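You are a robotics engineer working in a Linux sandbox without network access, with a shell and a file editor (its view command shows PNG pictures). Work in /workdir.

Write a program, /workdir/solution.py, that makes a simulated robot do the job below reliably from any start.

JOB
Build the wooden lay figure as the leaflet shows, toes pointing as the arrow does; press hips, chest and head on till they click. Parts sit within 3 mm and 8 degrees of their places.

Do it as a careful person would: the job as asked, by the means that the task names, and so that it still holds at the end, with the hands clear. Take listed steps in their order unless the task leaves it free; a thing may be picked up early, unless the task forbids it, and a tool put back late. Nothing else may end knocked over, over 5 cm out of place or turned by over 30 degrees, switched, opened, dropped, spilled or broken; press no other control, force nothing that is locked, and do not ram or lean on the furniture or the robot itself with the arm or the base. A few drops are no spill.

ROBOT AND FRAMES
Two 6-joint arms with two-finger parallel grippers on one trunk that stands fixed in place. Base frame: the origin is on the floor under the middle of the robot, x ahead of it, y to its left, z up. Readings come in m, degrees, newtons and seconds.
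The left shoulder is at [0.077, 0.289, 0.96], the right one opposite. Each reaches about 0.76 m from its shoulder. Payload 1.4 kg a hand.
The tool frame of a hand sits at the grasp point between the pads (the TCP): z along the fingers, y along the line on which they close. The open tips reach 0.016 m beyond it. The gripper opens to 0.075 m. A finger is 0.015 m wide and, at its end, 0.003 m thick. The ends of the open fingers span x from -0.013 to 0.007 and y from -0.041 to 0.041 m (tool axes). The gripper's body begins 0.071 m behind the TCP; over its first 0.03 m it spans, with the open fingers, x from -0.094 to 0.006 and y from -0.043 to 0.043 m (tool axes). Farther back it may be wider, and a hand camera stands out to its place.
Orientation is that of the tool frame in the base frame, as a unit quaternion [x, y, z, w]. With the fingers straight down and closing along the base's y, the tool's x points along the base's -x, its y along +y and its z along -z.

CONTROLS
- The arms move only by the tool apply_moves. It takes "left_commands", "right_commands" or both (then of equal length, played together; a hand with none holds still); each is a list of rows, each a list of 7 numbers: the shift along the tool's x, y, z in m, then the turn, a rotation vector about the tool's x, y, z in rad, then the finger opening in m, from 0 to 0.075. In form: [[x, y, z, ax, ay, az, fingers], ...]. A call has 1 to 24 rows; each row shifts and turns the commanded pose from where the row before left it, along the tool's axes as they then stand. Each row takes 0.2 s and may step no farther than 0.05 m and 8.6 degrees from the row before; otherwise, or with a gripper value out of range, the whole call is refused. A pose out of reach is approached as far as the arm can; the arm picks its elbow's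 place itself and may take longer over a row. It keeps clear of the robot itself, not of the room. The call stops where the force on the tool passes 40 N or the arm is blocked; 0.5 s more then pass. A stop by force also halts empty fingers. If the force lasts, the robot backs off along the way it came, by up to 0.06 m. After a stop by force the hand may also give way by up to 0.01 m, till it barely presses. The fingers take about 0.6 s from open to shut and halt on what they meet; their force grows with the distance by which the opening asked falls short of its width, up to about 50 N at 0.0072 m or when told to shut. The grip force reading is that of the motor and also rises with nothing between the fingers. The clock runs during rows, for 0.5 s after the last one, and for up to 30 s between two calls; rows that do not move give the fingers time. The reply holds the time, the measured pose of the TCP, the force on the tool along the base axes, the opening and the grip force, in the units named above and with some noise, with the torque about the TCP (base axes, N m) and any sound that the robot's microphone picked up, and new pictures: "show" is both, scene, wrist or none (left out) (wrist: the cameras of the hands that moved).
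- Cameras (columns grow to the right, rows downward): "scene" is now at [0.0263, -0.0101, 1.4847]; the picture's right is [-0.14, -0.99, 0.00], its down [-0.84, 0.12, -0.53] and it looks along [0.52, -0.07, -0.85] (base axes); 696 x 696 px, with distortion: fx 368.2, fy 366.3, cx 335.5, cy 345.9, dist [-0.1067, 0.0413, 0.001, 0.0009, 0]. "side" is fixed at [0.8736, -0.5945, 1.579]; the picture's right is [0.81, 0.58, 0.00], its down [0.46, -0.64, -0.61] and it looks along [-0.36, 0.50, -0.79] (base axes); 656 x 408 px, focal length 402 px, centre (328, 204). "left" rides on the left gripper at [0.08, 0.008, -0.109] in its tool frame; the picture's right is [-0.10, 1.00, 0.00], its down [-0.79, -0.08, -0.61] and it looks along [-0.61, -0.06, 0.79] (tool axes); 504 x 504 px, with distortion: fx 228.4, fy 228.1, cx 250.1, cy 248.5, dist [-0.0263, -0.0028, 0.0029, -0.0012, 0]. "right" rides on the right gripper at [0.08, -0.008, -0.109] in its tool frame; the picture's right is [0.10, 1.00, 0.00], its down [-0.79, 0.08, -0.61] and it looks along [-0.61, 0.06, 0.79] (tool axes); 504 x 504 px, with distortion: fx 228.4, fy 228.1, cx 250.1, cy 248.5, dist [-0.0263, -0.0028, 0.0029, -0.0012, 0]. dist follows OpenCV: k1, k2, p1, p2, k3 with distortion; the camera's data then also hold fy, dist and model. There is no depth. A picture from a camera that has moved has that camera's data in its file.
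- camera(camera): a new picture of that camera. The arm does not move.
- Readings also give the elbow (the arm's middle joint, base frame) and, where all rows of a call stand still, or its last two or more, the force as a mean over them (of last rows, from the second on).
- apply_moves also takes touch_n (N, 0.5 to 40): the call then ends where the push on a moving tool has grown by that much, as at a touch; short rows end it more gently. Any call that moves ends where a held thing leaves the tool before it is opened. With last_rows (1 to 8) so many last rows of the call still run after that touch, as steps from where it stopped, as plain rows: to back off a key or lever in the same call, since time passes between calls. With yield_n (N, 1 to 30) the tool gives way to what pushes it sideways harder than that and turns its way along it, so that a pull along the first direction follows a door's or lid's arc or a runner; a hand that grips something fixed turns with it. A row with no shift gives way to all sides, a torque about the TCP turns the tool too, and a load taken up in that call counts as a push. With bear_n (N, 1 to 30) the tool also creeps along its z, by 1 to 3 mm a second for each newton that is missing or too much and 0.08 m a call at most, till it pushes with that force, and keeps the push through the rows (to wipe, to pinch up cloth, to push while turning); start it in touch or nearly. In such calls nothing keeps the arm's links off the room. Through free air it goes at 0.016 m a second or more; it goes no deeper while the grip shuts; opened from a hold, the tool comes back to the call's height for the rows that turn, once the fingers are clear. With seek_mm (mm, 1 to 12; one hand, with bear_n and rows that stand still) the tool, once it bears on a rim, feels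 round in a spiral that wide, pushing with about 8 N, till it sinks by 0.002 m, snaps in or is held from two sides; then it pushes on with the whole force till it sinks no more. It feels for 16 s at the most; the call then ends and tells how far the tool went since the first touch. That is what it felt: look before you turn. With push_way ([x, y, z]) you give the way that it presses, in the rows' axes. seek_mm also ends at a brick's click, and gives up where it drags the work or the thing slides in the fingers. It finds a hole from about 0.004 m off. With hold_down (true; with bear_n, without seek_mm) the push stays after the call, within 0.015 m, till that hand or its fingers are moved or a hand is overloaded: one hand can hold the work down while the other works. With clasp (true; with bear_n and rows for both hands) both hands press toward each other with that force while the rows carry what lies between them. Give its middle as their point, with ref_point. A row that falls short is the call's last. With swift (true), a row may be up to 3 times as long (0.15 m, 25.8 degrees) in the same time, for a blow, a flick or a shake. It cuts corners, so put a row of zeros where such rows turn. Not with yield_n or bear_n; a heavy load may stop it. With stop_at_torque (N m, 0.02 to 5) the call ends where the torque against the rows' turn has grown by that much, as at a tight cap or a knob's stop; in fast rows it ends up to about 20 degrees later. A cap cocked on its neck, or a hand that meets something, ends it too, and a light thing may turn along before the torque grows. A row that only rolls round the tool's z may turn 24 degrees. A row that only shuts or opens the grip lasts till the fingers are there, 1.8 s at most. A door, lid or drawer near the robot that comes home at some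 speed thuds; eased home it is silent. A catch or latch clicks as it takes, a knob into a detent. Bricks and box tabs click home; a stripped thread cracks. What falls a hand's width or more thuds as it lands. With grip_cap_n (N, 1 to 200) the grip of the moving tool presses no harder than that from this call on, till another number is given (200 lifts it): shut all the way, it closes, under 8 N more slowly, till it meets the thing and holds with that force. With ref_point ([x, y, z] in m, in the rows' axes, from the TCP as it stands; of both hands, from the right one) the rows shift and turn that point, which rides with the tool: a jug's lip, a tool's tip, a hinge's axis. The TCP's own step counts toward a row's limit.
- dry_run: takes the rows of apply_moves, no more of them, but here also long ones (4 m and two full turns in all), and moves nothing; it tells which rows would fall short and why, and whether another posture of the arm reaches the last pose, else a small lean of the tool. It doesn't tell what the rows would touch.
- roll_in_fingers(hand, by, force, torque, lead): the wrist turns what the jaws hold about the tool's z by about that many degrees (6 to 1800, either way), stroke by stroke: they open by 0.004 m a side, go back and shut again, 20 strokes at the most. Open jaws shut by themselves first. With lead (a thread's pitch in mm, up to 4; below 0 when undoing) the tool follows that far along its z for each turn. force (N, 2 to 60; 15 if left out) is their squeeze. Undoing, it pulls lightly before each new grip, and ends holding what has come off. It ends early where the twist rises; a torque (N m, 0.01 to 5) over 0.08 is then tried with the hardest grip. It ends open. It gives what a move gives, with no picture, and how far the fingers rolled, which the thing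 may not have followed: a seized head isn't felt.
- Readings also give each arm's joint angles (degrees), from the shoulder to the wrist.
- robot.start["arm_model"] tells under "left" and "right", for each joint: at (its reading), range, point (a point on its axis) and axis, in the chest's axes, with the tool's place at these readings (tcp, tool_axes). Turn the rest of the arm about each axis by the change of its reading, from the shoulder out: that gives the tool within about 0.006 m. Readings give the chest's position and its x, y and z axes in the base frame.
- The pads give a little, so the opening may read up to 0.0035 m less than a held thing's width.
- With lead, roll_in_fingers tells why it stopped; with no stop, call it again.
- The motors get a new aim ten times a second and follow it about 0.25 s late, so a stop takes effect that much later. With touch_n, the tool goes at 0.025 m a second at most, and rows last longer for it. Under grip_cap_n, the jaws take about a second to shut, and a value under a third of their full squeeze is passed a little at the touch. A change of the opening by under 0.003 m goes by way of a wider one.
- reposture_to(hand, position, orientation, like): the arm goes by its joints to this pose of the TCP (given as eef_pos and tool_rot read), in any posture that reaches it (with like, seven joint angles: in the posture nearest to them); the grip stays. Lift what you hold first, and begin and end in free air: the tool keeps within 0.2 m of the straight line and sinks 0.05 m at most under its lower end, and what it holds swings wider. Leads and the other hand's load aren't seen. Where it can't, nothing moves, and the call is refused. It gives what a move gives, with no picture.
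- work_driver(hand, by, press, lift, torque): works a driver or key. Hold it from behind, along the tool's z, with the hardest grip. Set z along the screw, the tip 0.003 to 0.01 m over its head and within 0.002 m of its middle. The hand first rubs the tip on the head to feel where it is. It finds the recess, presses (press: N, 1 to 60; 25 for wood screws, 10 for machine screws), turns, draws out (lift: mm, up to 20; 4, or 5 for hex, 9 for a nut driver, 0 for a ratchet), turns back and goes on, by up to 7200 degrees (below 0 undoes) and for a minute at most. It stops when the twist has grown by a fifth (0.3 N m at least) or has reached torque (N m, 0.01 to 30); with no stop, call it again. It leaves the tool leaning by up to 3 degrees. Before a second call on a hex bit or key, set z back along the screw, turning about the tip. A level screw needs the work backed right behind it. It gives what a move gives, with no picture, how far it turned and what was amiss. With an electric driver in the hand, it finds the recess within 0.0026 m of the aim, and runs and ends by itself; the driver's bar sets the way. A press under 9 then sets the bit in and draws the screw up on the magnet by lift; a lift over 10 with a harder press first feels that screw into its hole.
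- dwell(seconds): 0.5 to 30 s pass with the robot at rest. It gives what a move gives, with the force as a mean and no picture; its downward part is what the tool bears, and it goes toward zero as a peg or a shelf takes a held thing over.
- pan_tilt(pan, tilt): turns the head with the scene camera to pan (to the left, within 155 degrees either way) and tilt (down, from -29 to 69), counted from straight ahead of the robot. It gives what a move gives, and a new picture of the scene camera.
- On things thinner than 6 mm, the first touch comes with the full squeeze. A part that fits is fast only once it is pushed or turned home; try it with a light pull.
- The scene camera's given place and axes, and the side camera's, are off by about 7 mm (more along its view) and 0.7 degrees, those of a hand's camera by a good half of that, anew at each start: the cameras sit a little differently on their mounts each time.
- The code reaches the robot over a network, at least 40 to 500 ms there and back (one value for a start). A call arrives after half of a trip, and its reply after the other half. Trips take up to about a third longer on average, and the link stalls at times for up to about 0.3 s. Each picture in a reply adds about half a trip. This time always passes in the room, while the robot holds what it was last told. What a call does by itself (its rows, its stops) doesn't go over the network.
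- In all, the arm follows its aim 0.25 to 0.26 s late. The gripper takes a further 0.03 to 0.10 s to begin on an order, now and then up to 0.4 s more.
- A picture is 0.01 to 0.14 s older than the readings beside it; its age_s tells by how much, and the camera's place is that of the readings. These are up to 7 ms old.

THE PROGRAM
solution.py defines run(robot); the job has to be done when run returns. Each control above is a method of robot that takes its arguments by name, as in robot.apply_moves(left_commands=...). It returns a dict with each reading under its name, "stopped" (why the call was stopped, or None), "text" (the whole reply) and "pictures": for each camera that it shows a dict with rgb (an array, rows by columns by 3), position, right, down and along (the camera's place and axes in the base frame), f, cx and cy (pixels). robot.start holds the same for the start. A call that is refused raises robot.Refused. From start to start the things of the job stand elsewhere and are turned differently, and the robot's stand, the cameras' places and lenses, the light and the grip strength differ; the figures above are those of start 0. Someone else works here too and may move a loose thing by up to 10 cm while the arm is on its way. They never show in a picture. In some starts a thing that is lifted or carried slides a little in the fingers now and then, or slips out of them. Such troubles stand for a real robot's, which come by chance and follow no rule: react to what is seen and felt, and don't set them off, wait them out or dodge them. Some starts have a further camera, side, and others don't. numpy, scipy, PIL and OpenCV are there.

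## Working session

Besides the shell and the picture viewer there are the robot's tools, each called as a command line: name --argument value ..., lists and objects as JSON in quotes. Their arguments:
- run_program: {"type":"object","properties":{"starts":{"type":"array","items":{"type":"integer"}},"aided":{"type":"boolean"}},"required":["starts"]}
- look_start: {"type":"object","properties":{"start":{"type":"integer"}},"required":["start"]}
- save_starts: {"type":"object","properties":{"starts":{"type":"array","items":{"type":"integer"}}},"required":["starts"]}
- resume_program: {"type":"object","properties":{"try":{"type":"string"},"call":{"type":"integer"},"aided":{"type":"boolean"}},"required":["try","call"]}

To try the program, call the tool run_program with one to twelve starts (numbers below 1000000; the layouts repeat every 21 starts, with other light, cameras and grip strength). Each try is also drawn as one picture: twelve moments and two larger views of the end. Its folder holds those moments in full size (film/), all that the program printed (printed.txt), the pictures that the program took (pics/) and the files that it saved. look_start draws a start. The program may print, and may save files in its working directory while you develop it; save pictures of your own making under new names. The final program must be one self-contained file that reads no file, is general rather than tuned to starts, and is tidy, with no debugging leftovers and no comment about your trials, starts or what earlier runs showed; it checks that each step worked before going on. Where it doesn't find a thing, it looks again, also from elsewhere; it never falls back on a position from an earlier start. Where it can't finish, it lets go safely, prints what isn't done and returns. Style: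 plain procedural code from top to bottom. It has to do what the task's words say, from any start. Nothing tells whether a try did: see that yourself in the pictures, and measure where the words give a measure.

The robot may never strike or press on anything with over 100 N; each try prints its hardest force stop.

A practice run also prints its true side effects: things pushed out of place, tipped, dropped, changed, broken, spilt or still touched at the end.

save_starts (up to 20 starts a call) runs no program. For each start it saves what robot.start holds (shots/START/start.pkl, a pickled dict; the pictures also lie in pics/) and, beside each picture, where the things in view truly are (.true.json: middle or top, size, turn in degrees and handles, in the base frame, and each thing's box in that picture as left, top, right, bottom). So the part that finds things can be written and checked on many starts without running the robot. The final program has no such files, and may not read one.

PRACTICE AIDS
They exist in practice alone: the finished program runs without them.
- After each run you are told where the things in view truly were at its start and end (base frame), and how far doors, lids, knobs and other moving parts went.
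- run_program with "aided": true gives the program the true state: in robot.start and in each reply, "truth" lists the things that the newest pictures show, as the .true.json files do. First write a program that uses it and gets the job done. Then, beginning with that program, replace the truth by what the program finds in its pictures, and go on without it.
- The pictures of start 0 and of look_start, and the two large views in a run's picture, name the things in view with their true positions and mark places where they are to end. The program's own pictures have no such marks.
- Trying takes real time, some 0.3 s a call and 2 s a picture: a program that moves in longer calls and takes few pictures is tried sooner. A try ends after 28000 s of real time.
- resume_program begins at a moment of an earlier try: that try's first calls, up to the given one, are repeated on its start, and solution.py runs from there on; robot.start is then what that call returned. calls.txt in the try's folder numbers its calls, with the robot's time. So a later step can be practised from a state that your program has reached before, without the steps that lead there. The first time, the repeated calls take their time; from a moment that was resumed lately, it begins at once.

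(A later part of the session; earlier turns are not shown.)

```bash
cd /workdir && wc -l src/*.py && cat src/10_head.py src/20_parts.py
```

```text
   125 src/10_head.py
    87 src/20_parts.py
    90 src/30_arm.py
   169 src/40_filter.py
   285 src/50_measure.py
    38 src/55_mat.py
   194 src/57_recognise.py
   133 src/60_space.py
   187 src/65_motion.py
   231 src/70_plan.py
   198 src/75_survey.py
   397 src/80_act.py
   140 src/90_run.py
  2274 total
"""Builds the wooden lay figure on its stand.

One Kalman filter holds the errors of the arms and cameras and the pose of every part, and is fed with the
outlines of the parts in the pictures. One hand threads a part while the other hand's camera watches from the side.
Poses are 4x4 matrices in the base frame; lengths are in metres, angles in radians, unless a name says otherwise.
"""
import re
from functools import partial
from types import SimpleNamespace as Record

import cv2
import numpy as np
from scipy.sparse.csgraph import dijkstra
from scipy.spatial import ConvexHull
from scipy.spatial.transform import Rotation

MM, DEG = 1e-3, np.pi / 180
X, Y, Z = 0, 1, 2
UP = np.array([0., 0., 1.])
HANDS = ('left', 'right')
OTHER = {'left': 'right', 'right': 'left'}
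SIDE = {'left': 1, 'right': -1}
MAT_TOP, TABLE_TOP = .739, .730
MAT_SIZE = np.array([.55, .84])
SIX_SIDES = np.r_[np.eye(3), -np.eye(3)]
NOTHING = np.zeros((0, 4))
LIGHT, DARK, BARE, BLACK, GREY, SOMBRE = range(6)

world = Record()


class Setback(Exception):
    """A step did not work; the caller looks at the scene again and goes on from what it finds."""


class NoWay(Setback):
    """An arm has no way to go where it should; nothing has moved."""


# ---------------------------------------------------------------------------------------------------- geometry

def norm(v):
    return np.sqrt(np.sum(np.square(v), axis=-1))


def unit(v):
    return v / (norm(v)[..., None] + 1e-12)


def grid(*axes):
    return np.stack(np.meshgrid(*axes, indexing='ij'), -1).reshape(-1, len(axes)).astype(float)


def shift(*v):
    v = np.asarray(v[0] if len(v) == 1 else v, float)
    T = np.tile(np.eye(4), v.shape[:-1] + (1, 1))
    T[..., :3, 3] = v
    return T


def turn(axis, angle):
    i, j = (axis + 1) % 3, (axis + 2) % 3
    T = np.tile(np.eye(4), np.shape(angle) + (1, 1))
    T[..., i, i] = T[..., j, j] = np.cos(angle)
    T[..., j, i] = np.sin(angle)
    T[..., i, j] = -T[..., j, i]
    return T


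def nudged(T, step):
    """T shifted by step[:3] and turned about its own origin by the rotation vector step[3:]."""
    out = T.copy()
    out[:3, :3] = cv2.Rodrigues(np.array(step[3:], float))[0] @ T[:3, :3]
    out[:3, 3] += step[:3]
    return out


def difference(A, B):
    """The step that nudges B into A."""
    return np.r_[A[:3, 3] - B[:3, 3], Rotation.from_matrix(A[:3, :3] @ B[:3, :3].T).as_rotvec()]


def inverse(T):
    out = np.zeros_like(T)
    out[..., :3, :3] = np.swapaxes(T[..., :3, :3], -1, -2)
    out[..., :3, 3:] = -out[..., :3, :3] @ T[..., :3, 3:]
    out[..., 3, 3] = 1
    return out


def apply(T, points):
    return points @ np.swapaxes(T[..., :3, :3], -1, -2) + (T[..., None, :3, 3] if np.ndim(points) > 1 else T[..., :3, 3])


def heading(v):
    return np.arctan2(v[..., Y], v[..., X])


def wrap(angle, period=2 * np.pi):
    return (angle + period / 2) % period - period / 2


def on_plane(x, y, yaw, z=MAT_TOP):
    return shift(np.stack(np.broadcast_arrays(x, y, z), -1)) @ turn(Z, yaw)


def facets(points, bevels):
    """Planes (outward normal, offset) of the convex hull, with further planes that touch it from the given sides."""
    return np.unique(np.round(np.r_[ConvexHull(points).equations, np.c_[bevels, -(points @ bevels.T).max(0)]], 5), axis=0)


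def moved(T, spheres):
    centres = apply(T, spheres[:, :3])
    return np.concatenate([centres, np.broadcast_to(spheres[:, 3:], centres.shape[:-1] + (1,))], -1)


def sphere_gap(a, b):
    return (norm(a[..., None, :3] - b[:, :3]) - a[..., 3:] - b[:, 3]).min((-1, -2), initial=1.)


def chain(a, b, radius, gap):
    """Spheres (x, y, z, radius) along a line."""
    n = int(norm(np.subtract(b, a)) / gap) + 2
    return np.c_[np.linspace(a, b, n), np.full(n, radius)]


# ---------------------------------------------------------------------------------------------------- the parts
# Each part's frame has its origin at the mouth of its bore and z along the bore. The figure faces -y.

def lathe(radii, heights, squash=1., sides=24):
    """Vertices of a turned piece. Millimetres in, metres out; a pair of heights is spread evenly."""
    z = np.linspace(*heights, len(radii)) if len(heights) == 2 else heights
    a = np.arange(sides) * 2 * np.pi / sides
    return np.array([(r * np.cos(t), r * np.sin(t) * squash, h) for r, h in zip(radii, z) for t in a]) * MM


def ball(centre, radius):
    a = np.linspace(.15, np.pi - .15, 11)
    return lathe(radius * np.sin(a), -radius * np.cos(a)) + centre


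def spheres_in(points):
    """A few spheres that fill a convex piece to within 2 mm of its surface."""
    planes = facets(points, SIX_SIDES)
    step = max(1.5 * MM, np.ptp(points, axis=0).max() / 30)
    cells = grid(*[(a + b) / 2 + step * np.arange(-n, n + 1) for a, b in zip(points.min(0), points.max(0))
                   for n in [int((b - a) / 2 / step)]])
    depth = -np.max([cells @ p[:3] + p[3] for p in planes], axis=0)
    inner = np.c_[cells, depth][depth > .55 * depth.max()]
    skin = np.r_[cells[(depth > 0) & (depth < step)], points[::3]]
    covers = np.array([norm(skin - s[:3]) < s[3] + 2 * MM for s in inner])
    chosen = []
    while covers.sum(1).max() > len(skin) / 300:
        chosen.append(covers.sum(1).argmax())
        covers = covers[:, ~covers[chosen[-1]]]
    return inner[chosen] + [0, 0, 0, .5 * MM]


def shape(pieces, ways, grips, makeshifts=(), leans=((X, 90),), rods=(), pins=(), flips=False, bored=True):
    """ways: how many turns about z look alike (0: any). grips: (point in mm, azimuths in degrees or None, width).
    makeshifts: further grips, in which it may turn. leans: the ways it can lie other than upright (axis, degrees).
    flips: whether it is the same upside down. bored: whether its bore goes right through."""
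    points = np.vstack([p for _, p in pieces])
    spheres = [spheres_in(p) for m, p in pieces if m != BARE]
    spheres += [chain(a, b, r, 2 * r) for a, b, r in list(rods) + list(pins)]
    return Record(pieces=pieces, ways=ways, grips=grips, makeshifts=makeshifts, leans=leans, rods=rods, flips=flips,
                  bored=bored, points=points, spheres=np.vstack(spheres), height=points[:, Z].max(),
                  middle=(points.min(0) + points.max(0)) / 2)


FOOT_SECTIONS = [(12, 3.5, 3.2, 7), (8, 6.4, 5.4, 12.5), (1, 7.3, 6.5, 13), (-6, 7.8, 6.2, 13), (-12, 8.1, 7, 10.8),
                 (-18, 8.3, 8.1, 7.8), (-24, 6.4, 5.6, 6.6), (-30, 3.6, 3.6, 4.8)]
FOOT = np.array([(s * w, y, z) for y, low, high, top in FOOT_SECTIONS for s in (-1, 1)
                 for w, z in ((low, 0), (low, top / 2), (high, top))]) * MM
ARROW = np.array([(-11.5, -36.5, 20), (11.5, -36.5, 20), (0, -52.5, 20)]) * MM
LEG_RODS = [shift(s * .018, 0, .020) for s in (-1, 1)]
ARM_RODS = [shift(s * .0329, 0, .043) @ turn(Y, s * 28 * DEG) for s in (-1, 1)]
LEG_ROD_LENGTH, ARM_ROD_LENGTH, ROD_RADIUS = .143, .097, .002
CROSSWISE = (0, 90, 180, 270)

SHAPES = {
    'stand': shape([(DARK, lathe([62, 62, 56.5], [5.5, 14.3, 20.2], sides=72)), (BARE, ARROW)], 1,
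                   [((s * 18, 0, 148), None, 4) for s in (-1, 1)], leans=(),
                   rods=[(T[:3, 3], apply(T, UP * LEG_ROD_LENGTH), ROD_RADIUS) for T in LEG_RODS], bored=False),
    'foot': shape([(LIGHT, FOOT)], 1, [((0, y, z), (90, 270), 16) for y, z in ((2, 7), (-6, 7), (-15, 5.5))],
                  [((0, -9, 4.7), (0, 180), 42)], leans=((Y, 96), (Y, -96), (Y, 180))),
    'shin': shape([(LIGHT, lathe([5.5, 6.1, 6.7, 7.2, 7.6, 8.05, 8.2, 7.8, 6.3], [0, 49.2]))], 0, [((0, 0, 33), None, 17)]),
    'knee': shape([(DARK, lathe([5.2, 6.6, 7.6, 8.1, 8.3, 8.1, 7.6, 6.6, 5.2], [0, 14]))], 0, [((0, 0, 7), None, 17)],
                  flips=True),
    'thigh': shape([(LIGHT, lathe([6.6, 7.6, 8.6, 9.4, 10, 10.5, 10.5, 9.9, 8.3], [0, 54.2]))], 0, [((0, 0, 36), None, 22)]),
    'hips': shape([(LIGHT, lathe([23.7, 26.8, 29.5, 29.8, 29.6, 28, 25, 21.8, 10.5], [0, 30], .55, 40))], 2,
                  [((0, 0, 45), CROSSWISE, 6), ((0, 0, 14), (0, 180), 33)], pins=[(UP * .03, UP * .054, .0035)], bored=False),
    'waist': shape([(DARK, lathe([8.7, 10.6, 11.8, 12.5, 12.8, 12.5, 11.8, 10.6, 8.7], [0, 13.7]))], 0,
                   [((0, 0, 7), None, 26)], leans=((X, 45), (X, 90)), flips=True),
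    'chest': shape([(LIGHT, lathe([18.3, 21, 24.5, 27, 28.5, 28.8, 27.3, 14.3], [0, 7.7, 15.4, 23, 30.7, 38.4, 46, 53.3], .6, 40))]
                   + [(DARK, ball(T[:3, 3], 9.4)) for T in ARM_RODS], 2,
                   [((0, 0, 39), (0, 180), 34.5), ((0, 0, 60), None, 5)],
                   rods=[(apply(T, UP * .009), apply(T, UP * ARM_ROD_LENGTH), ROD_RADIUS) for T in ARM_RODS],
                   pins=[(UP * .053, UP * .062, .0025)], bored=False),
    'head': shape([(LIGHT, lathe([6, 8.8, 10.8, 12.6, 13.6, 13.3, 11.3, 8.1, 4.2],
                                 [13, 14.5, 18, 23.3, 29.6, 35.8, 41.1, 44.7, 46])),
                   (DARK, lathe([7.5, 6.4], [0, 14]))], 0, [((0, 0, 31), None, 27)], bored=False),
    'upper arm': shape([(LIGHT, lathe([6.2, 7.2, 7.8, 7.85, 7.85, 7.65, 7.3, 6.8, 6.3], [0, 31.3])),
                        (DARK, lathe([4.9, 6.7, 7.1, 6.7, 5.2], [31.3, 42]))], 0,
                       [((0, 0, 18), None, 16), ((0, 0, 36.5), None, 14)]),
    'forearm': shape([(LIGHT, lathe([5.7, 6.6, 6.8, 6.7, 6.4, 6, 5.7, 5.2, 4.7], [0, 35.2]))], 0,
                     [((0, 0, 17), None, 13), ((0, 0, 29), None, 11)]),
    'hand': shape([(LIGHT, lathe([5.6, 6.9, 8.2, 8.65, 9.1, 8.7, 8.15, 6.65, 3.6], [0, 28.5], .72))], 2,
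                  [((0, 0, 16), (0,), 14)], [((0, 0, 16), (30, 60, 75, 90, 105, 120, 150), 16.5)], bored=False),
}
KIT = ['stand', 'hips', 'waist', 'chest', 'head'] + 2 * ['foot', 'shin', 'knee', 'thigh', 'upper arm', 'forearm', 'hand']
```

```bash
cd /workdir && cat src/75_survey.py
```

```text
# ---------------------------------------------------------------------------------------------------- looking round

SURVEY = {'right': [(-.12, -.36, -35, 55), (.08, -.3, 10, 40), (.05, -.12, 40, 50), (-.14, -.14, -20, 70), (-.1, .05, 20, 45)],
          'left': [(-.12, .36, 35, 55), (-.03, .25, -35, 45), (-.16, .12, 20, 70), (-.03, -.02, -10, 40), (-.14, -.14, -25, 50)]}


def look_down(hand, target, swing, dip, distance):
    """A view of a place on the table from about this side, this steeply and this far; none if the arm has no way."""
    wish = aimed(heading(target - SHOULDER[hand]) + swing * DEG, (90 - dip) * DEG)[:3, Z]
    go_home(OTHER[hand])
    spheres, hiders = np.vstack([room_spheres(), arm_at(OTHER[hand], HOME[OTHER[hand]], WIDEST)]), present_spheres()
    try:
        travel(hand, viewpoint(hand, target[None], lambda d, r: 5 * norm(d - wish) + 12 * abs(r - distance), spheres,
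                               hiders=hiders[norm(hiders[:, :2] - target[:2]) > .03] * [1, 1, 1, distance < .2]), WIDEST)
    except NoWay:
        return []
    return look(hand)


def look_round():
    """Views from both hands that cover the mat; they differ a little from time to time."""
    return [view for hand in HANDS for x, y, swing, dip in SURVEY[hand]
            for view in look_down(hand, apply(pose(world.mat), np.array([x, y, 0])), swing + world.random.normal() * 8, dip, .3)]


def look_closely(place):
    """Two near views of a place on the table."""
    for hand in sorted(HANDS, key=lambda h: -SIDE[h] * place[Y]):
        views = [view for swing, dip in ((25, 70), (-30, 42)) for view in look_down(hand, place, swing * SIDE[hand], dip, .15)]
        if views:
            break
    return views


def fit_in_turn(views, sources, rounds):
    """Fits views that were taken one after the other, with the arms moving in between."""
    for view in views:
        for hand in HANDS:
            age_play(hand, np.ones(6))
        fit_outlines([view], sources, rounds)
    for hand in HANDS:
        age_play(hand, np.full(6, 3))
    for view in views:
        place_camera(view)


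def identify(views):
    """Finds the lost things in the views. What leaves doubt is looked at closely and judged once more."""
    seen = []
    for last in False, False, False, True:
        sought = lost()
        if not sought:
            break
        last_places = np.array([pose(t)[:3, 3] for t in sought])
        strays = sorted(recognise(views, sought), key=lambda place: norm(last_places - place).min())[:2 * len(lost())]
        doubted = [t for t in sought if t.state != 'lost' and t.doubted]
        places = [apply(pose(t), t.shape.middle) for t in doubted] + strays
        places = [place for place in places if all(norm(place - other) > .025 for other in seen)]
        if last or not places:
            break
        for place in sorted(places, key=lambda place: place[Y]):
            views = views + look_closely(place)
            seen.append(place)
        for thing in doubted:
            thing.state = 'lost'
    for thing in present():
        thing.doubted = False


def survey():
    """Finds the mat and the parts, and with them the errors of the arms and cameras."""
    for thing in world.things:
        thing.state = 'lost'
    go_home(*HANDS)
    note(world.robot.pan_tilt(pan=-5, tilt=55))
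    scene, = look('scene')
    T, _ = find_mat([scene], on_plane(.6, 0, 0), np.arange(-70, 71, 3) * DEG, .35, .01)
    anchor(world.mat, 'fixed', None, T, spread([15, 15, 0], [0, 0, 2]))
    views = [scene] + look_round()
    balance(views)
    views = [classify(view) for view in views]
    for things, doubt, rounds in ([world.stand], 8, 8), (world.things, 3, 5):
        recognise(views[:len(things)], things)
        for thing in present():
            loosen(thing, spread([doubt, doubt, 0], 0))
        world.P[:len(ROBOT_DOUBT), :len(ROBOT_DOUBT)] += np.diag((ROBOT_DOUBT / 3) ** 2)
        loosen(world.mat, spread([5, 5, 0], [0, 0, .5]))
        fit_in_turn(views, (fingertips, mat_edges, features), rounds)
        for thing in world.things:
            thing.state = 'lost'
    identify(views)
    world.surveyed = True


def take_stock(thorough):
    """Checks with the scene camera that the loose things are where they should be, and looks for those that are not."""
    go_home(*HANDS)
    scene, = look('scene')
    fit_outlines([scene], (features,))
    unsure = [step for step in world.steps if step.thing and step.thing.doubted]
    for thing in present():
        shown, share = support(thing, [scene])
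        trace_low(thing, shown, share)
        if thing.doubted and thing.state != 'held' and thing is not world.stand or thing.state == 'loose' and shown > 7 and share < .3:
            thing.state = 'lost'
    if lost() and not thorough:
        identify([scene])
    if lost() or thorough:
        views = [scene] + look_round()
        for thing in [t for t in present() if thorough and t.state == 'loose' and t is not world.stand]:
            thing.state = 'lost'
        identify(views)
    for step in unsure:
        if step.thing.state == 'lost':
            step.thing.doubted = False
            mount(step.thing, step)
        else:
            step.thing, step.mends = None, 0
    if lost():
        raise Setback(f'the {lost()[0].kind} cannot be found')


def contrast(view, piece, pixels):
    """How much more of the piece's wood lies just inside these outline points than just outside."""
    image = view.material[piece.material]
    return sum(sample(image, pixels - d * piece.normals) - sample(image, pixels + d * piece.normals) for d in (1.5, 3)) / 2


def wooden_pieces(views, thing):
    return [(view, f) for view in views for f in features(view) if part_of(f.thing, thing) and f.material in (LIGHT, DARK, SOMBRE)]


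def find_turn(views, thing):
    """Turns a mounted thing's estimate about its rod to where its outline best matches the wood in the views."""
    poses, scores = thing.T @ turn(Z, np.arange(0, 360 // thing.shape.ways, 10) * DEG), []
    for thing.T in poses:
        contrasts = np.concatenate([np.zeros(20)] + [contrast(v, f, f.pixels) for v, f in wooden_pieces(views, thing)])
        scores.append(contrasts.mean())
    trace('  turn', np.array(scores))
    thing.T = poses[np.argmax(scores)]


def hunt(views, thing, sigma):
    """Moves a thing's estimate, by about sigma at most, to where its outline best matches the wood in the views."""
    axes, pivot = pose(thing.parent)[:3, :3], shift(thing.shape.middle)
    for scale in 1, .6, .3, .15:
        steps = world.random.normal(size=(500, 6)) * sigma * scale * np.linspace(0, 1.5, 500)[:, None]
        steps[:, 3:] = steps[:, 3:] @ free_turns(thing)
        middle, score = (pose(thing) @ pivot)[:3, 3], -np.square(steps / (sigma + 1e-9)).sum(1) * 20
        for view, f in wooden_pieces(views, thing):
            points = f.points + (steps[:, None, :3] + np.cross(steps[:, None, 3:], (f.points - middle) @ axes)) @ axes.T
            score += contrast(view, f, project(view, points.reshape(-1, 3))[0].reshape(len(steps), -1, 2)).sum(1)
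        thing.T = nudged(thing.T @ pivot, steps[score.argmax()]) @ inverse(pivot)


def refit(views, *doubts):
    """Fits the views, allowing each (thing, sigma) to have moved that much or, if that fits clearly better, much more.
    Returns the things that cannot be fitted; the estimate then stays as it was."""
    x, P, poses = world.x, world.P, [thing.T for thing, _ in doubts]

    def restore():
        world.x, world.P = x.copy(), P.copy()
        for (thing, _), T in zip(doubts, poses):
            thing.T = T
        for view in views:
            place_camera(view)

    def attempt(wide):
        restore()
        for (thing, sigma), search in zip(doubts, wide):
            spins = thing.state == 'mounted' and thing.shape.ways and not thing.parent.press
            if search:
                find_turn(views, thing) if spins else hunt(views, thing, 10 * sigma)
            loosen(thing, sigma * (2 if spins else 5) ** search, apply(thing.T, thing.shape.middle * (not spins)))
        fit_outlines(views)
        shown, shares = np.array([support(thing, views) for thing, _ in doubts]).T
        return shown, np.where(shown < 8, 1, shares)

    shown, shares = attempt([False] * len(doubts))
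    wide = shares < .8
    if wide.any():
        now_shown, now_shares = attempt(wide)
        gained = wide & (now_shown * now_shares > shown * shares + np.minimum(.3 * shown, 7.5))
        if (gained != wide).any():
            attempt(gained)
        shares = np.maximum(shares, now_shares)
    misfits = [thing for (thing, _), share in zip(doubts, shares) if share < .55]
    if misfits:
        restore()
    return misfits


def confirm(views, *doubts):
    for thing in refit(views, *doubts):
        thing.doubted = thing.state != 'mounted'
        raise Setback(f'the {thing.kind} is not where it should be')
```

```bash
cd /workdir && cat src/80_act.py src/90_run.py
```

```text
# ---------------------------------------------------------------------------------------------------- handling

ON_TABLE, IN_FINGERS = spread([.7, .7, 0], [0, 0, .7]), spread([.3, .15, .3], [.4, .8, .4])
WEIGHTS, GRIP_FORCES = {'stand': 5.5}, {'stand': 200, 'hips': 25, 'chest': 25, 'head': 20}
LIGHT_GRIP, SOFT_GRIP = 10, 2
ELBOW_ROOM = .15
PRESS_FORCES = {'hips': 9, 'chest': 9, 'head': 16}
PRESS_SPOTS = {'hips': ((.013, .030), (WIDEST, .004)), 'chest': ((.013, .0533), (.036, .051)), 'head': ((0, .046),)}
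HOPS = [(0, 0), (0, 0), (1.8, 0), (-1.8, 0)], [(0, 0), (0, 1.6), (0, -1.6), (3, 0), (-3, 0)]


def on_rod(thing):
    """How much a mounted thing may shift and turn between two looks."""
    return spread([.1, .1, 1], [.2, .2, 2 * (thing.shape.ways > 0)])


def grasp_of(thing):
    """The pose of the tool that holds a thing, in the thing's frame."""
    return inverse(pose(thing)) @ pose(thing.parent)


def grip(thing, move, force, *doubts):
    """Closes the fingers on a thing, looking at it twice on the way."""
    hand = move.hand
    thing.failures.append((hand, pose(thing) @ move.hold))
    travel(hand, solve(hand, back(pose(thing) @ move.hold, move.approach)), move.opening)
    if abs(world.grip[hand] - move.opening) > MM:
        set_fingers(hand, move.opening)
    confirm(look(hand), *doubts)
    for distance in .025, .012:
        glide(hand, back(pose(thing) @ move.hold, distance), learn=.8, pace=1.3)
    refit(look(hand), *doubts)
    for _ in range(4):
        miss = glide(hand, pose(thing) @ move.hold, learn=.7)
        trace('  miss', miss * 1e3)
        if norm(miss * [.5, 1, .7]) < 1.2 * MM:
            break
    if norm(miss) > .004:
        world.sag[hand] = USUAL_SAG
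        raise Setback(f'the fingers do not get to the {thing.kind}')
    set_fingers(hand, move.width + .003)
    set_fingers(hand, 0, grip_cap_n=force)
    if not max(move.width - .006, .0015) < world.opening[hand] < move.width + .004:
        thing.doubted = thing.state == 'loose'
        raise Setback(f'the fingers did not shut on the {thing.kind}')
    miss = shift((inverse(pose(hand)) @ pose(thing) @ move.hold)[:3, 3] * [1, 0, 1])
    anchor(thing, 'held', hand, pose(hand) @ miss @ inverse(move.hold), spread([1, .6, 1], 3), PADS[0])
    thing.move = move


def pick(thing, move):
    hand = move.hand
    go_home(OTHER[hand])
    grip(thing, move, GRIP_FORCES.get(thing.kind, LIGHT_GRIP), (thing, ON_TABLE))
    world.push[hand] = UP * WEIGHTS.get(thing.kind, 0)
    glide(hand, shift(UP * .03) @ pose(hand), pace=1.5)
    refit(look(hand), (thing, IN_FINGERS))
    thing.failures.pop()


def put_down(thing, rest):
    hand, turns, move = thing.parent, alike(thing.shape), thing.move
    costs = pick_costs(hand, thing, rest, turns @ grasp_of(thing), move)
    if not np.isfinite(costs.min()):
        raise Setback(f'the {thing.kind} is held too awkwardly')
    goal = rest @ turns[costs.argmin()]
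    travel(hand, solve(hand, shift(UP * .03) @ goal @ grasp_of(thing)))
    refit(look(hand), (thing, IN_FINGERS))
    glide(hand, shift(UP * .007) @ goal @ grasp_of(thing), learn=.9)
    world.push[hand] = np.zeros(3)
    glide(hand, shift(UP * -.002) @ goal @ grasp_of(thing))
    set_fingers(hand, move.opening)
    set_loose(thing, settled(thing.shape, shift((pose(thing) - goal)[:3, 3] * [1, 1, 0]) @ rest), 2, 4)
    glide(hand, back(pose(hand), move.approach), pace=2)
    confirm(look(hand), (thing, ON_TABLE))


def set_aside(thing):
    """Puts a held thing down on a free spot: upright if the hand can, else lying, else just as it is held."""
    shape, grasp = thing.shape, grasp_of(thing)
    as_held = laid_down(shape, aimed(np.array([-.5, .5]), np.full(2, 25 * DEG)) @ inverse(grasp))
    for orientations in rest_poses(shape), as_held, shift(UP * .012) @ as_held:
        rests = free_rests(thing, 6, orientations)
        costs = [pick_costs(thing.parent, thing, rest, alike(shape) @ grasp, thing.move).min() + rest_cost(rest) for rest in rests]
        if np.isfinite(min(costs, default=np.inf)):
            return put_down(thing, rests[np.argmin(costs)])
    raise Setback(f'there is no place to put the {thing.kind} down')


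def move_aside(thing, place, tight=False):
    """Takes a loose thing to a free spot away from a place. Returns whether there was a way to."""
    thing.removals += 1
    move = plan_shift(thing, [rest for rest in free_rests(thing, 6) if norm(rest[:2, 3] - place[:2]) > ELBOW_ROOM], tight)
    if np.isfinite(move.cost):
        pick(thing, move)
        put_down(thing, move.rest)
    return np.isfinite(move.cost)


def make_room(thing):
    """For a thing that no grip takes to its place: moves it or a neighbour elsewhere, if need be in a tight grip."""
    place = pose(thing)[:3, 3]
    gaps = [(norm(pose(t)[:3, 3] - place), t.at, t) for t in world.things[1:] if t.state == 'loose']
    near = [t for gap, _, t in sorted(gaps) if gap < ELBOW_ROOM and t.removals < 8]
    crowded = any(np.isfinite(pick_costs(hand, thing, pose(thing), grip.holds, grip, near)).any()
                  for grip in grips_of(thing) for hand in HANDS)
    if not any(move_aside(t, place, tight) for tight in (False, True) for t in near if tight or crowded):
        raise Setback(f'no grip takes the {thing.kind} to its place')


# ---------------------------------------------------------------------------------------------------- threading

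def tool_at(thing, step, height):
    """The tool pose that holds the thing this far above its seat."""
    return pose(step) @ shift(0, 0, height) @ thing.turned @ grasp_of(thing)


def mouth(thing, step):
    """Where the mouth of the held thing's bore is, counted from its seat."""
    return (inverse(pose(step)) @ pose(thing) @ inverse(thing.turned))[:3, 3]


def staleness(hand, target, directions):
    """A cost for looking at a target from about the same side as now."""
    return 5 * np.exp(-(norm(directions - unit(target - apply(pose(hand), LENS[hand]))) / .35) ** 2)


def watch(thing, step, way, afresh):
    """Sets the free hand where its camera sees the rod's tip from the side, clear of the other arm's way;
    afresh: from another side than now."""
    hand, watcher = thing.parent, OTHER[thing.parent]
    tip, row = pose(step) @ shift(0, 0, step.length), pose(world.stand)[:3, X]
    F = true_frames(hand, solve(hand, tool_at(thing, step, step.length)))
    across = unit(np.cross(tip[:3, Z], tip[:3, 3] - apply(F[-1], LENS[hand])))

    def preference(directions, distances):
        in_line, stale = np.exp(-(directions @ np.cross(UP, row) / .3) ** 4), staleness(watcher, tip[:3, 3], directions)
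        return 12 * distances - 6 * abs(directions @ across) + 2 * abs(directions[:, Z] + .3) + 5 * in_line + afresh * stale
    spheres = np.vstack([room_spheres(), arm_at(hand, way, thing.move.width)])
    screens = [(F[-1], piece) for piece in hand_pieces(hand, thing.move.width)] + [(F[i], piece) for i, piece in ARM_PIECES]
    travel(watcher, viewpoint(watcher, apply(tip, grid([0], [0], [-.011, -.003])), preference, spheres, screens), WIDEST)


def lower(thing, step, height, stride):
    """Leads the thing down its rod to this height, stride by stride. Returns whether it followed."""
    start = mouth(thing, step)[Z]
    for goal in np.linspace(start, height, int((start - height) / stride) + 2)[1:] if start > height + MM else ():
        glide(thing.parent, tool_at(thing, step, goal))
        trace('  lower', np.r_[goal, mouth(thing, step)] * 1e3, world.reply[thing.parent + '_contact_force'])
        if mouth(thing, step)[Z] > goal + max(.003, .3 * stride):
            return False
    return True


def lift_off(thing, step):
    """Lifts the held thing along its rod till it is clear of the tip."""
    rise = max(step.length + HOVER - mouth(thing, step)[Z], 0)
    glide(thing.parent, shift(pose(step)[:3, Z] * rise) @ pose(thing.parent), pace=.7)
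    set_fingers(thing.parent, 0, grip_cap_n=GRIP_FORCES.get(thing.kind, LIGHT_GRIP))


def enter(thing, step, hop):
    """Brings the bore over the rod, or by hop beside where the rod seems to be, and down. Returns whether it went on.
    At the arm rods the grip is soft, so that the part gives way before the hips are levered off."""
    hand, tip = thing.parent, step.length
    thing.turned[:2, 3] += hop[:2]
    confirm(look(*HANDS), (thing, IN_FINGERS), *figure_doubts())
    for height in .017, .009:
        glide(hand, tool_at(thing, step, tip + height), learn=.8)
    if step.parent.kind == 'chest' and step.slides:
        set_fingers(hand, 0, grip_cap_n=SOFT_GRIP)
    confirm(look(*HANDS), (thing, IN_FINGERS), *figure_doubts())
    for _ in range(4):
        glide(hand, tool_at(thing, step, tip + .0035), learn=.6)
        trace('  aim', mouth(thing, step) * 1e3 - [0, 0, tip * 1e3], hop * 1e3)
        if norm(mouth(thing, step)[:2]) < .8 * MM:
            break
    if norm(mouth(thing, step)[:2]) < .002:
        lower(thing, step, max(tip - .009, .002), .006)
        confirm(look(*HANDS), (thing, IN_FINGERS), *figure_doubts())
        where = mouth(thing, step)
        trace('mouth', where * 1e3 - [0, 0, tip * 1e3])
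        if where[Z] < tip - (.0025 if step.press else .004) and norm((where + hop / 2)[:2]) < .0015 + norm(hop) / 2:
            return True
    lift_off(thing, step)
    thing.turned[:2, 3] -= hop[:2]
    return False


def push_on(thing, step):
    """Pushes a tight-fitting part far enough on to stand by itself."""
    for force in 1.5, 3, 4.5:
        if mouth(thing, step)[Z] > .003:
            glide(thing.parent, tool_at(thing, step, mouth(thing, step)[Z] - MM), push=-UP * force)
            trace('  push', force, mouth(thing, step) * 1e3)
    relax(thing.parent)


def snap_seats():
    """The filled seats whose parts have to click."""
    return [step for step in world.steps if step.press and step.thing]


def open_joints():
    """How many of them are not fast, going by the sounds heard."""
    return len(snap_seats()) - world.sounds.count('snap') + world.sounds.count('pop')


def likeliest_open():
    """The seat whose joint needs a press, if any: after a pop the hips, which are the weakest; else the newest."""
    if open_joints() <= 0:
        for step in snap_seats():
            step.presses = 2
    elif world.sounds.count('pop') > world.pops:
        snap_seats()[0].presses = -1
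    world.pops = world.sounds.count('pop')
    return min(snap_seats(), key=lambda step: step.presses) if open_joints() > 0 else None


def figure_doubts():
    """How much the figure may have moved between two looks; a trunk with an open joint can sway."""
    sway = spread([.1, .1, .3], [2, .5, .5]) if open_joints() > 0 else spread(.02, .05)
    return [(world.stand, ON_TABLE)] + [(s.thing, sway) for s in snap_seats()]


def bear_down(hand, touch, most_force, most_depth, sounds):
    """Pushes down from a pose, harder and harder, till there are more sounds. The figure gives way sideways,
    so the tool is steered back over it before the force is raised."""
    force, aside = 0, np.zeros(3)
    for _ in range(2 * most_force + 6):
        depth = max((touch - pose(hand))[Z, 3], 0)
        if len(world.sounds) > sounds or depth > most_depth or force > most_force:
            break
        glide(hand, shift(aside - UP * (depth + MM / 2)) @ touch, push=-UP * force)
        drift = (pose(hand) - touch)[:3, 3] * [1, 1, 0]
        trace('press', force, (pose(hand) - touch)[:3, 3] * 1e3, aside * 1e3, world.reply[hand + '_contact_force'])
        aside -= .6 * drift
        force += norm(drift) < .0025
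    relax(hand)


def press(step):
    """Presses a part down till its joint clicks: with the fingertips astride its pin or neck or, where they
    have no room, with its sides between the fingers, which then also set it upright."""
    kind, spheres, thing = step.kind, room_spheres() - SNUG, step.thing
    azimuth, tilt = grid(np.array(range(0, 360, 15) if kind == 'head' else (90, 270)) * DEG, np.arange(10, 86, 5) * DEG).T
    for opening, top in PRESS_SPOTS[kind]:
        clamps = opening == WIDEST
        tools = shift(UP * top) @ aimed(azimuth, tilt) @ shift(-FINGERTIP[0] * [1, 0, 1 - clamps / 2])
        stations = [back(pose(thing) @ shift(UP * .004) @ tools, z) for z in (0, .02, .04)]
        costs = np.array([worst_costs(h, stations, opening, spheres) + 6 * tilt ** 2 + shunned(thing, h, tools)
                          + 3 * norm((pose(h) - stations[2])[:, :3, 3]) for h in HANDS])
        if np.isfinite(costs.min()):
            break
    else:
        raise Setback(f'no hand can press on the {kind}')
    i, k = np.unravel_index(costs.argmin(), costs.shape)
    hand, tool = HANDS[i], tools[k]
    trace('press with', hand, np.array([opening, azimuth[k] / DEG, tilt[k] / DEG, costs.min()]))
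    step.presses += 1
    go_home(OTHER[hand])
    travel(hand, solve(hand, stations[2][k]), opening)
    set_fingers(hand, opening)
    for distance in .015, 0:
        confirm(look(hand), *figure_doubts())
        glide(hand, back(pose(thing) @ shift(UP * .004) @ tool, distance), learn=.8)
    sounds, height, touch = len(world.sounds), max(seat_error(step)[0], 0), pose(thing) @ tool
    if clamps:
        touch = pose(step) @ shift(UP * height) @ inverse(pose(thing)) @ pose(hand)
        set_fingers(hand, 0, grip_cap_n=15)
    bear_down(hand, touch, PRESS_FORCES[kind], .005 + height, sounds)
    set_fingers(hand, opening) if clamps else glide(hand, shift(UP * .005) @ touch)
    glide(hand, back(pose(hand), .04), pace=1.5)
    if 'snap' in world.sounds[sounds:]:
        anchor(thing, 'mounted', step, pose(step), spread(.2, .5))
        step.presses = 2
    else:
        thing.failures.append((hand, touch))
    refit(look(hand), *figure_doubts())


def release(thing, step):
    """Lets go of a thing that is on its rod and draws the hand back."""
    hand, height = thing.parent, max(mouth(thing, step)[Z], 0) * (thing.kind == 'head')
    set_fingers(hand, thing.move.width + SPARE / 2)
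    mount(thing, step, height)
    loosen(world.stand, spread([3, 3, 0], [0, 0, 3]) * (step.parent is world.stand))
    glide(hand, back(pose(hand), .04), pace=1.5)


def seat(thing, step, height):
    """Takes a thing that is on its rod down to this height, lets go and sees whether it sits right."""
    if step.press:
        push_on(thing, step)
    elif not lower(thing, step, height, .008 if step.slides else .025):
        relax(thing.parent)
        raise Setback(f'the {thing.kind} jams on its rod')
    release(thing, step)
    views = look(*HANDS)
    step.good = not refit(views, (thing, on_rod(thing)), *figure_doubts()) and support(thing, views)[0] > 14 \
        and sits_right(step) and thing.kind != 'hand'


def seat_error(step):
    """How far a mounted thing sits above its seat, and how far it is turned on it."""
    T = inverse(pose(step)) @ pose(step.thing)
    return T[Z, 3], heading(T[:2, X]) * (step.thing.shape.ways > 0)


def sits_right(step):
    """Once the trunk is on, a part is let be unless it is near the limit, as a new grip may shake the figure apart."""
    height, turned = seat_error(step)
    trace('seated', step.kind, np.array([height * 1e3, turned / DEG]))
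    return step.press or abs(height) < 2.5 * MM and abs(turned) < (6.5 if snap_seats() else 4) * DEG


def thread(thing, step):
    hand, turns = thing.parent, alike(thing.shape)
    costs, drops = thread_costs(hand, thing, step, turns @ grasp_of(thing), thing.move.width)
    if not np.isfinite(costs.min()):
        raise Setback(f'the {thing.kind} is held too awkwardly')
    thing.turned, drop = turns[costs.argmin()], drops[costs.argmin()]
    last = tool_at(thing, step, drop)
    way = solve(hand, np.array([tool_at(thing, step, step.length + HOVER), last, last @ shift(0, 0, -.04)]))
    step.failures.append((hand, last))
    travel(hand, way[0])
    side = unit((thing.turned @ grasp_of(thing))[:3, Y] * [1, 1, 0])
    for hops in HOPS:
        watch(thing, step, way, hops is not HOPS[0])
        thing.step = step
        if any(enter(thing, step, (np.cross(side, UP) * ahead + side * aside) * MM) for ahead, aside in hops):
            seat(thing, step, drop)
            step.failures.pop()
            return
    raise Setback(f'the {thing.kind} did not find its rod')


def inspect(step):
    """Looks closely at a mounted thing, with one camera from the side and one from as far along its rod as may be.
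    A hand, whose turn is hard to see, is then looked at from two other sides as well."""
    thing, axis = step.thing, pose(step)[:3, Z]
    probes, hiders = apply(pose(thing), thing.shape.middle)[None], present_spheres([thing])
    near = 'left' if axis[Y] + probes[0, Y] > 0 else 'right'

    def preference(directions, distances):
        return 25 * distances + 5 * abs(np.arccos(-directions @ axis) - angle) + again * staleness(hand, probes[0], directions)
    go_home(*HANDS)
    for again in range(1 + (thing.kind == 'hand')):
        for hand, angle in (near, 0 if thing.shape.ways else 1.3), (OTHER[near], 1.3):
            spheres = np.vstack([room_spheres(), arm_at(OTHER[hand], true_joints(OTHER[hand]), WIDEST)])
            travel(hand, viewpoint(hand, probes, preference, spheres, hiders=hiders[hiders[:, 3] > .004]), WIDEST)
        for misfit in refit(look(*HANDS), (thing, on_rod(thing) * (.5 if again else 2)), (world.stand, ON_TABLE)):
            thing.doubted = misfit is thing and not step.press
            raise Setback(f'the {misfit.kind} is not where it should be')
    step.good = sits_right(step)


def mend(step):
    """Grips a mounted thing once more, to turn it straight or to press it home."""
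    thing, moves = step.thing, []
    spheres = np.vstack([room_spheres([thing]), moved(pose(thing), thing.shape.spheres) - SNUG]) - SNUG
    for hand, g in [(hand, g) for g in grips_of(thing) for hand in HANDS]:
        holds, g.opening = g.holds.reshape(-1, 4, 4), g.width + SPARE * .6
        now = pose(thing) @ holds
        cost = worst_costs(hand, [now, pose(step) @ holds, back(now, APPROACH / 2), back(now, APPROACH)], g.opening, spheres)
        cost += shunned(thing, hand, holds) + np.tile(g.cost, len(g.holds)) + MAKESHIFT_COST * g.makeshift + crossing(hand, step)
        moves.append(new_move(cost.min(), hand, g, holds[cost.argmin()]))
    best = cheapest(moves)
    if not np.isfinite(best.cost):
        raise Setback(f'the mounted {thing.kind} cannot be gripped')
    go_home(OTHER[best.hand])
    grip(thing, best, SOFT_GRIP, *figure_doubts())
    thing.turned, thing.step = np.eye(4), step
    thing.turned = shift(mouth(thing, step) * [1, 1, 0])
    glide(best.hand, tool_at(thing, step, mouth(thing, step)[Z]), pace=.6)
    seat(thing, step, 0)


def withdraw(hand):
    """Takes a hand clear of what it was working on. A part that is well on its rod is left there."""
    thing = held(hand)
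    if thing and thing.step:
        step, where = thing.step, mouth(thing, thing.step)
        if norm(where[:2]) < .002 and where[Z] < step.length - min(ENGAGED, step.length / 2):
            release(thing, step)
        else:
            lift_off(thing, step)
            thing.step = None
    elif not thing:
        if not world.grip[hand]:
            set_fingers(hand, world.opening[hand] + .015)
        q = solve(hand, np.array([pose(hand), back(pose(hand), .04)]))
        now, then = clearance(hand, q, world.opening[hand], room_spheres()) if np.isfinite(strain(hand, q[1])) else (1, 1)
        if now < min(then, TRAVEL_GAP / 2):
            glide(hand, back(pose(hand), .04), pace=1.5)


# ---------------------------------------------------------------------------------------------------- the job

MOST_STALLS = 7


def stand_spot():
    """The best spot for the stand, which may be where it is now, and the parts that are in the way there."""
    parts, here = world.things[1:], pose(world.stand)[:3, 3]
    spots = np.r_[[here], grid(np.arange(.4, .58, .005), np.arange(-.12, .121, .01), [MAT_TOP])]
    gaps = np.array([room_round(spots, moved(pose(t), t.shape.spheres)) - STAND_RADIUS for t in parts])
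    movable = np.array([[t.removals < 2] for t in parts])
    cost = norm(spots - STAND_PLACE) + np.where(movable, .01 * (gaps < .02), .1 * np.exp(-gaps / .02)).sum(0)
    free = on_mat(spots, -.068) & (room_round(spots, room_spheres(world.things)) > .08) & (movable | (gaps > .008)).all(0)
    k = np.r_[cost[0] - .015, np.where(free, cost, np.inf)[1:]].argmin()
    return spots[k], [t for t, gap in zip(parts, gaps[:, k]) if gap < .02 and t.removals < 2]


def place_stand():
    """Sets the stand where both arms reach it well, with one rod toward each of them. Parts in its way go first."""
    spot, in_way = stand_spot()
    while in_way:
        move_aside(in_way[0], spot)
        spot, in_way = stand_spot()
    if norm(spot - pose(world.stand)[:3, 3]) > MM or abs(pose(world.stand)[X, X]) > .25:
        move = plan_shift(world.stand, [shift(spot) @ turn(Z, yaw * DEG) for yaw in (-90, 90)])
        if not np.isfinite(move.cost):
            raise Setback('no grip moves the stand')
        trace('stand to', move.rest[:3, 3], move.cost)
        pick(world.stand, move)
        put_down(world.stand, move.rest)


def add_part(steps):
    """Makes one move toward filling one of these seats. A wooden hand's turn shows best from above, before it is gripped."""
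    thing, step, move = plan_step(steps)
    if not np.isfinite(move.cost):
        return make_room(thing)
    if thing.kind == 'hand' and move.rest is None:
        loosen(thing, spread(0, [0, 0, 3]), apply(thing.T, thing.shape.middle))
        for view in look_closely(apply(pose(thing), thing.shape.middle)):
            confirm([view], (thing, ON_TABLE))
    pick(thing, move)
    if move.rest is None:
        thread(thing, step)
    else:
        put_down(thing, move.rest)


def build():
    """Goes on with the leaflet from wherever the figure stands. At the end, and again if it has been shaken since,
    the parts that can turn the wrong way are looked at once more."""
    if not any(step.thing for step in world.steps):
        place_stand()
    for _ in range(150):
        empty = [step for step in world.steps if not step.thing]
        unsure = [step for step in world.steps if step.thing and not step.good and step.mends < 3]
        joint = likeliest_open()
        if joint:
            if joint.presses > 5:
                return
            press(joint)
        elif unsure:
            unsure[0].mends += 1
            inspect(unsure[0])
            if not unsure[0].good and unsure[0].mends < 3:
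                mend(unsure[0])
        elif empty:
            add_part([step for step in empty if step.kind == empty[0].kind])
        elif world.pops not in world.reviews and len(world.reviews) < 3:
            world.reviews.append(world.pops)
            for step in world.steps:
                if step.kind == 'foot' or step.kind == 'hand' and world.pops:
                    step.good, step.mends = False, 0
        else:
            return


def clear_away():
    """Puts down what the hands hold and takes them out of the way."""
    for hand in HANDS:
        withdraw(hand)
    go_home(*[hand for hand in HANDS if not held(hand)])
    for hand in HANDS:
        if held(hand):
            set_aside(held(hand))
            go_home(hand)


def set_up(robot):
    world.robot, world.joints, world.opening, world.random = robot, {}, {}, np.random.default_rng(0)
    world.sag, world.sounds, world.pops = {h: USUAL_SAG for h in HANDS}, [], 0
    world.surveyed, world.reviews = False, []
    start_estimate()
    note(robot.start)
    world.aim, world.sent, world.grip, world.push = {}, {}, {h: WIDEST for h in HANDS}, {h: np.zeros(3) for h in HANDS}
    world.tint = {camera: np.ones(3) for camera in MOUNTS}
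    world.mount = {h: inverse(read_pose(robot.start, h)) @ camera_pose(robot.start['pictures'][h]) for h in HANDS}
    world.steps = leaflet_steps()
    for hand in HANDS:
        take_command(hand)


def recover(thorough):
    """Frees the hands and finds out where everything is now."""
    if not world.surveyed:
        survey()
    clear_away()
    take_stock(thorough)
    for hand in HANDS:
        take_command(hand)


def work():
    """Builds the figure, and starts again from what it finds after each setback, as long as it gets on."""
    stalls = 0
    while stalls < MOST_STALLS:
        done = sum(step.thing is not None for step in world.steps)
        try:
            recover(thorough=stalls % 3 == 2)
            return build()
        except (Setback, world.robot.Refused, ValueError) as setback:
            print('Setback:', setback)
            trace('CAUGHT', setback)
            stalls = 0 if sum(step.thing is not None for step in world.steps) > done else stalls + 1


def run(robot):
    set_up(robot)
    work()
    for _ in range(3):
        try:
            clear_away()
            break
        except (Setback, robot.Refused) as setback:
            print('Setback:', setback)
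    faults = [f'{s.kind}: may not sit right' if s.thing else f'{s.kind}: not on' for s in world.steps if not s.good]
    faults += ['a joint of the trunk has not clicked'] * (open_joints() > 0)
    print('Not done: ' + '; '.join(faults) if faults else 'The figure is built.')
```

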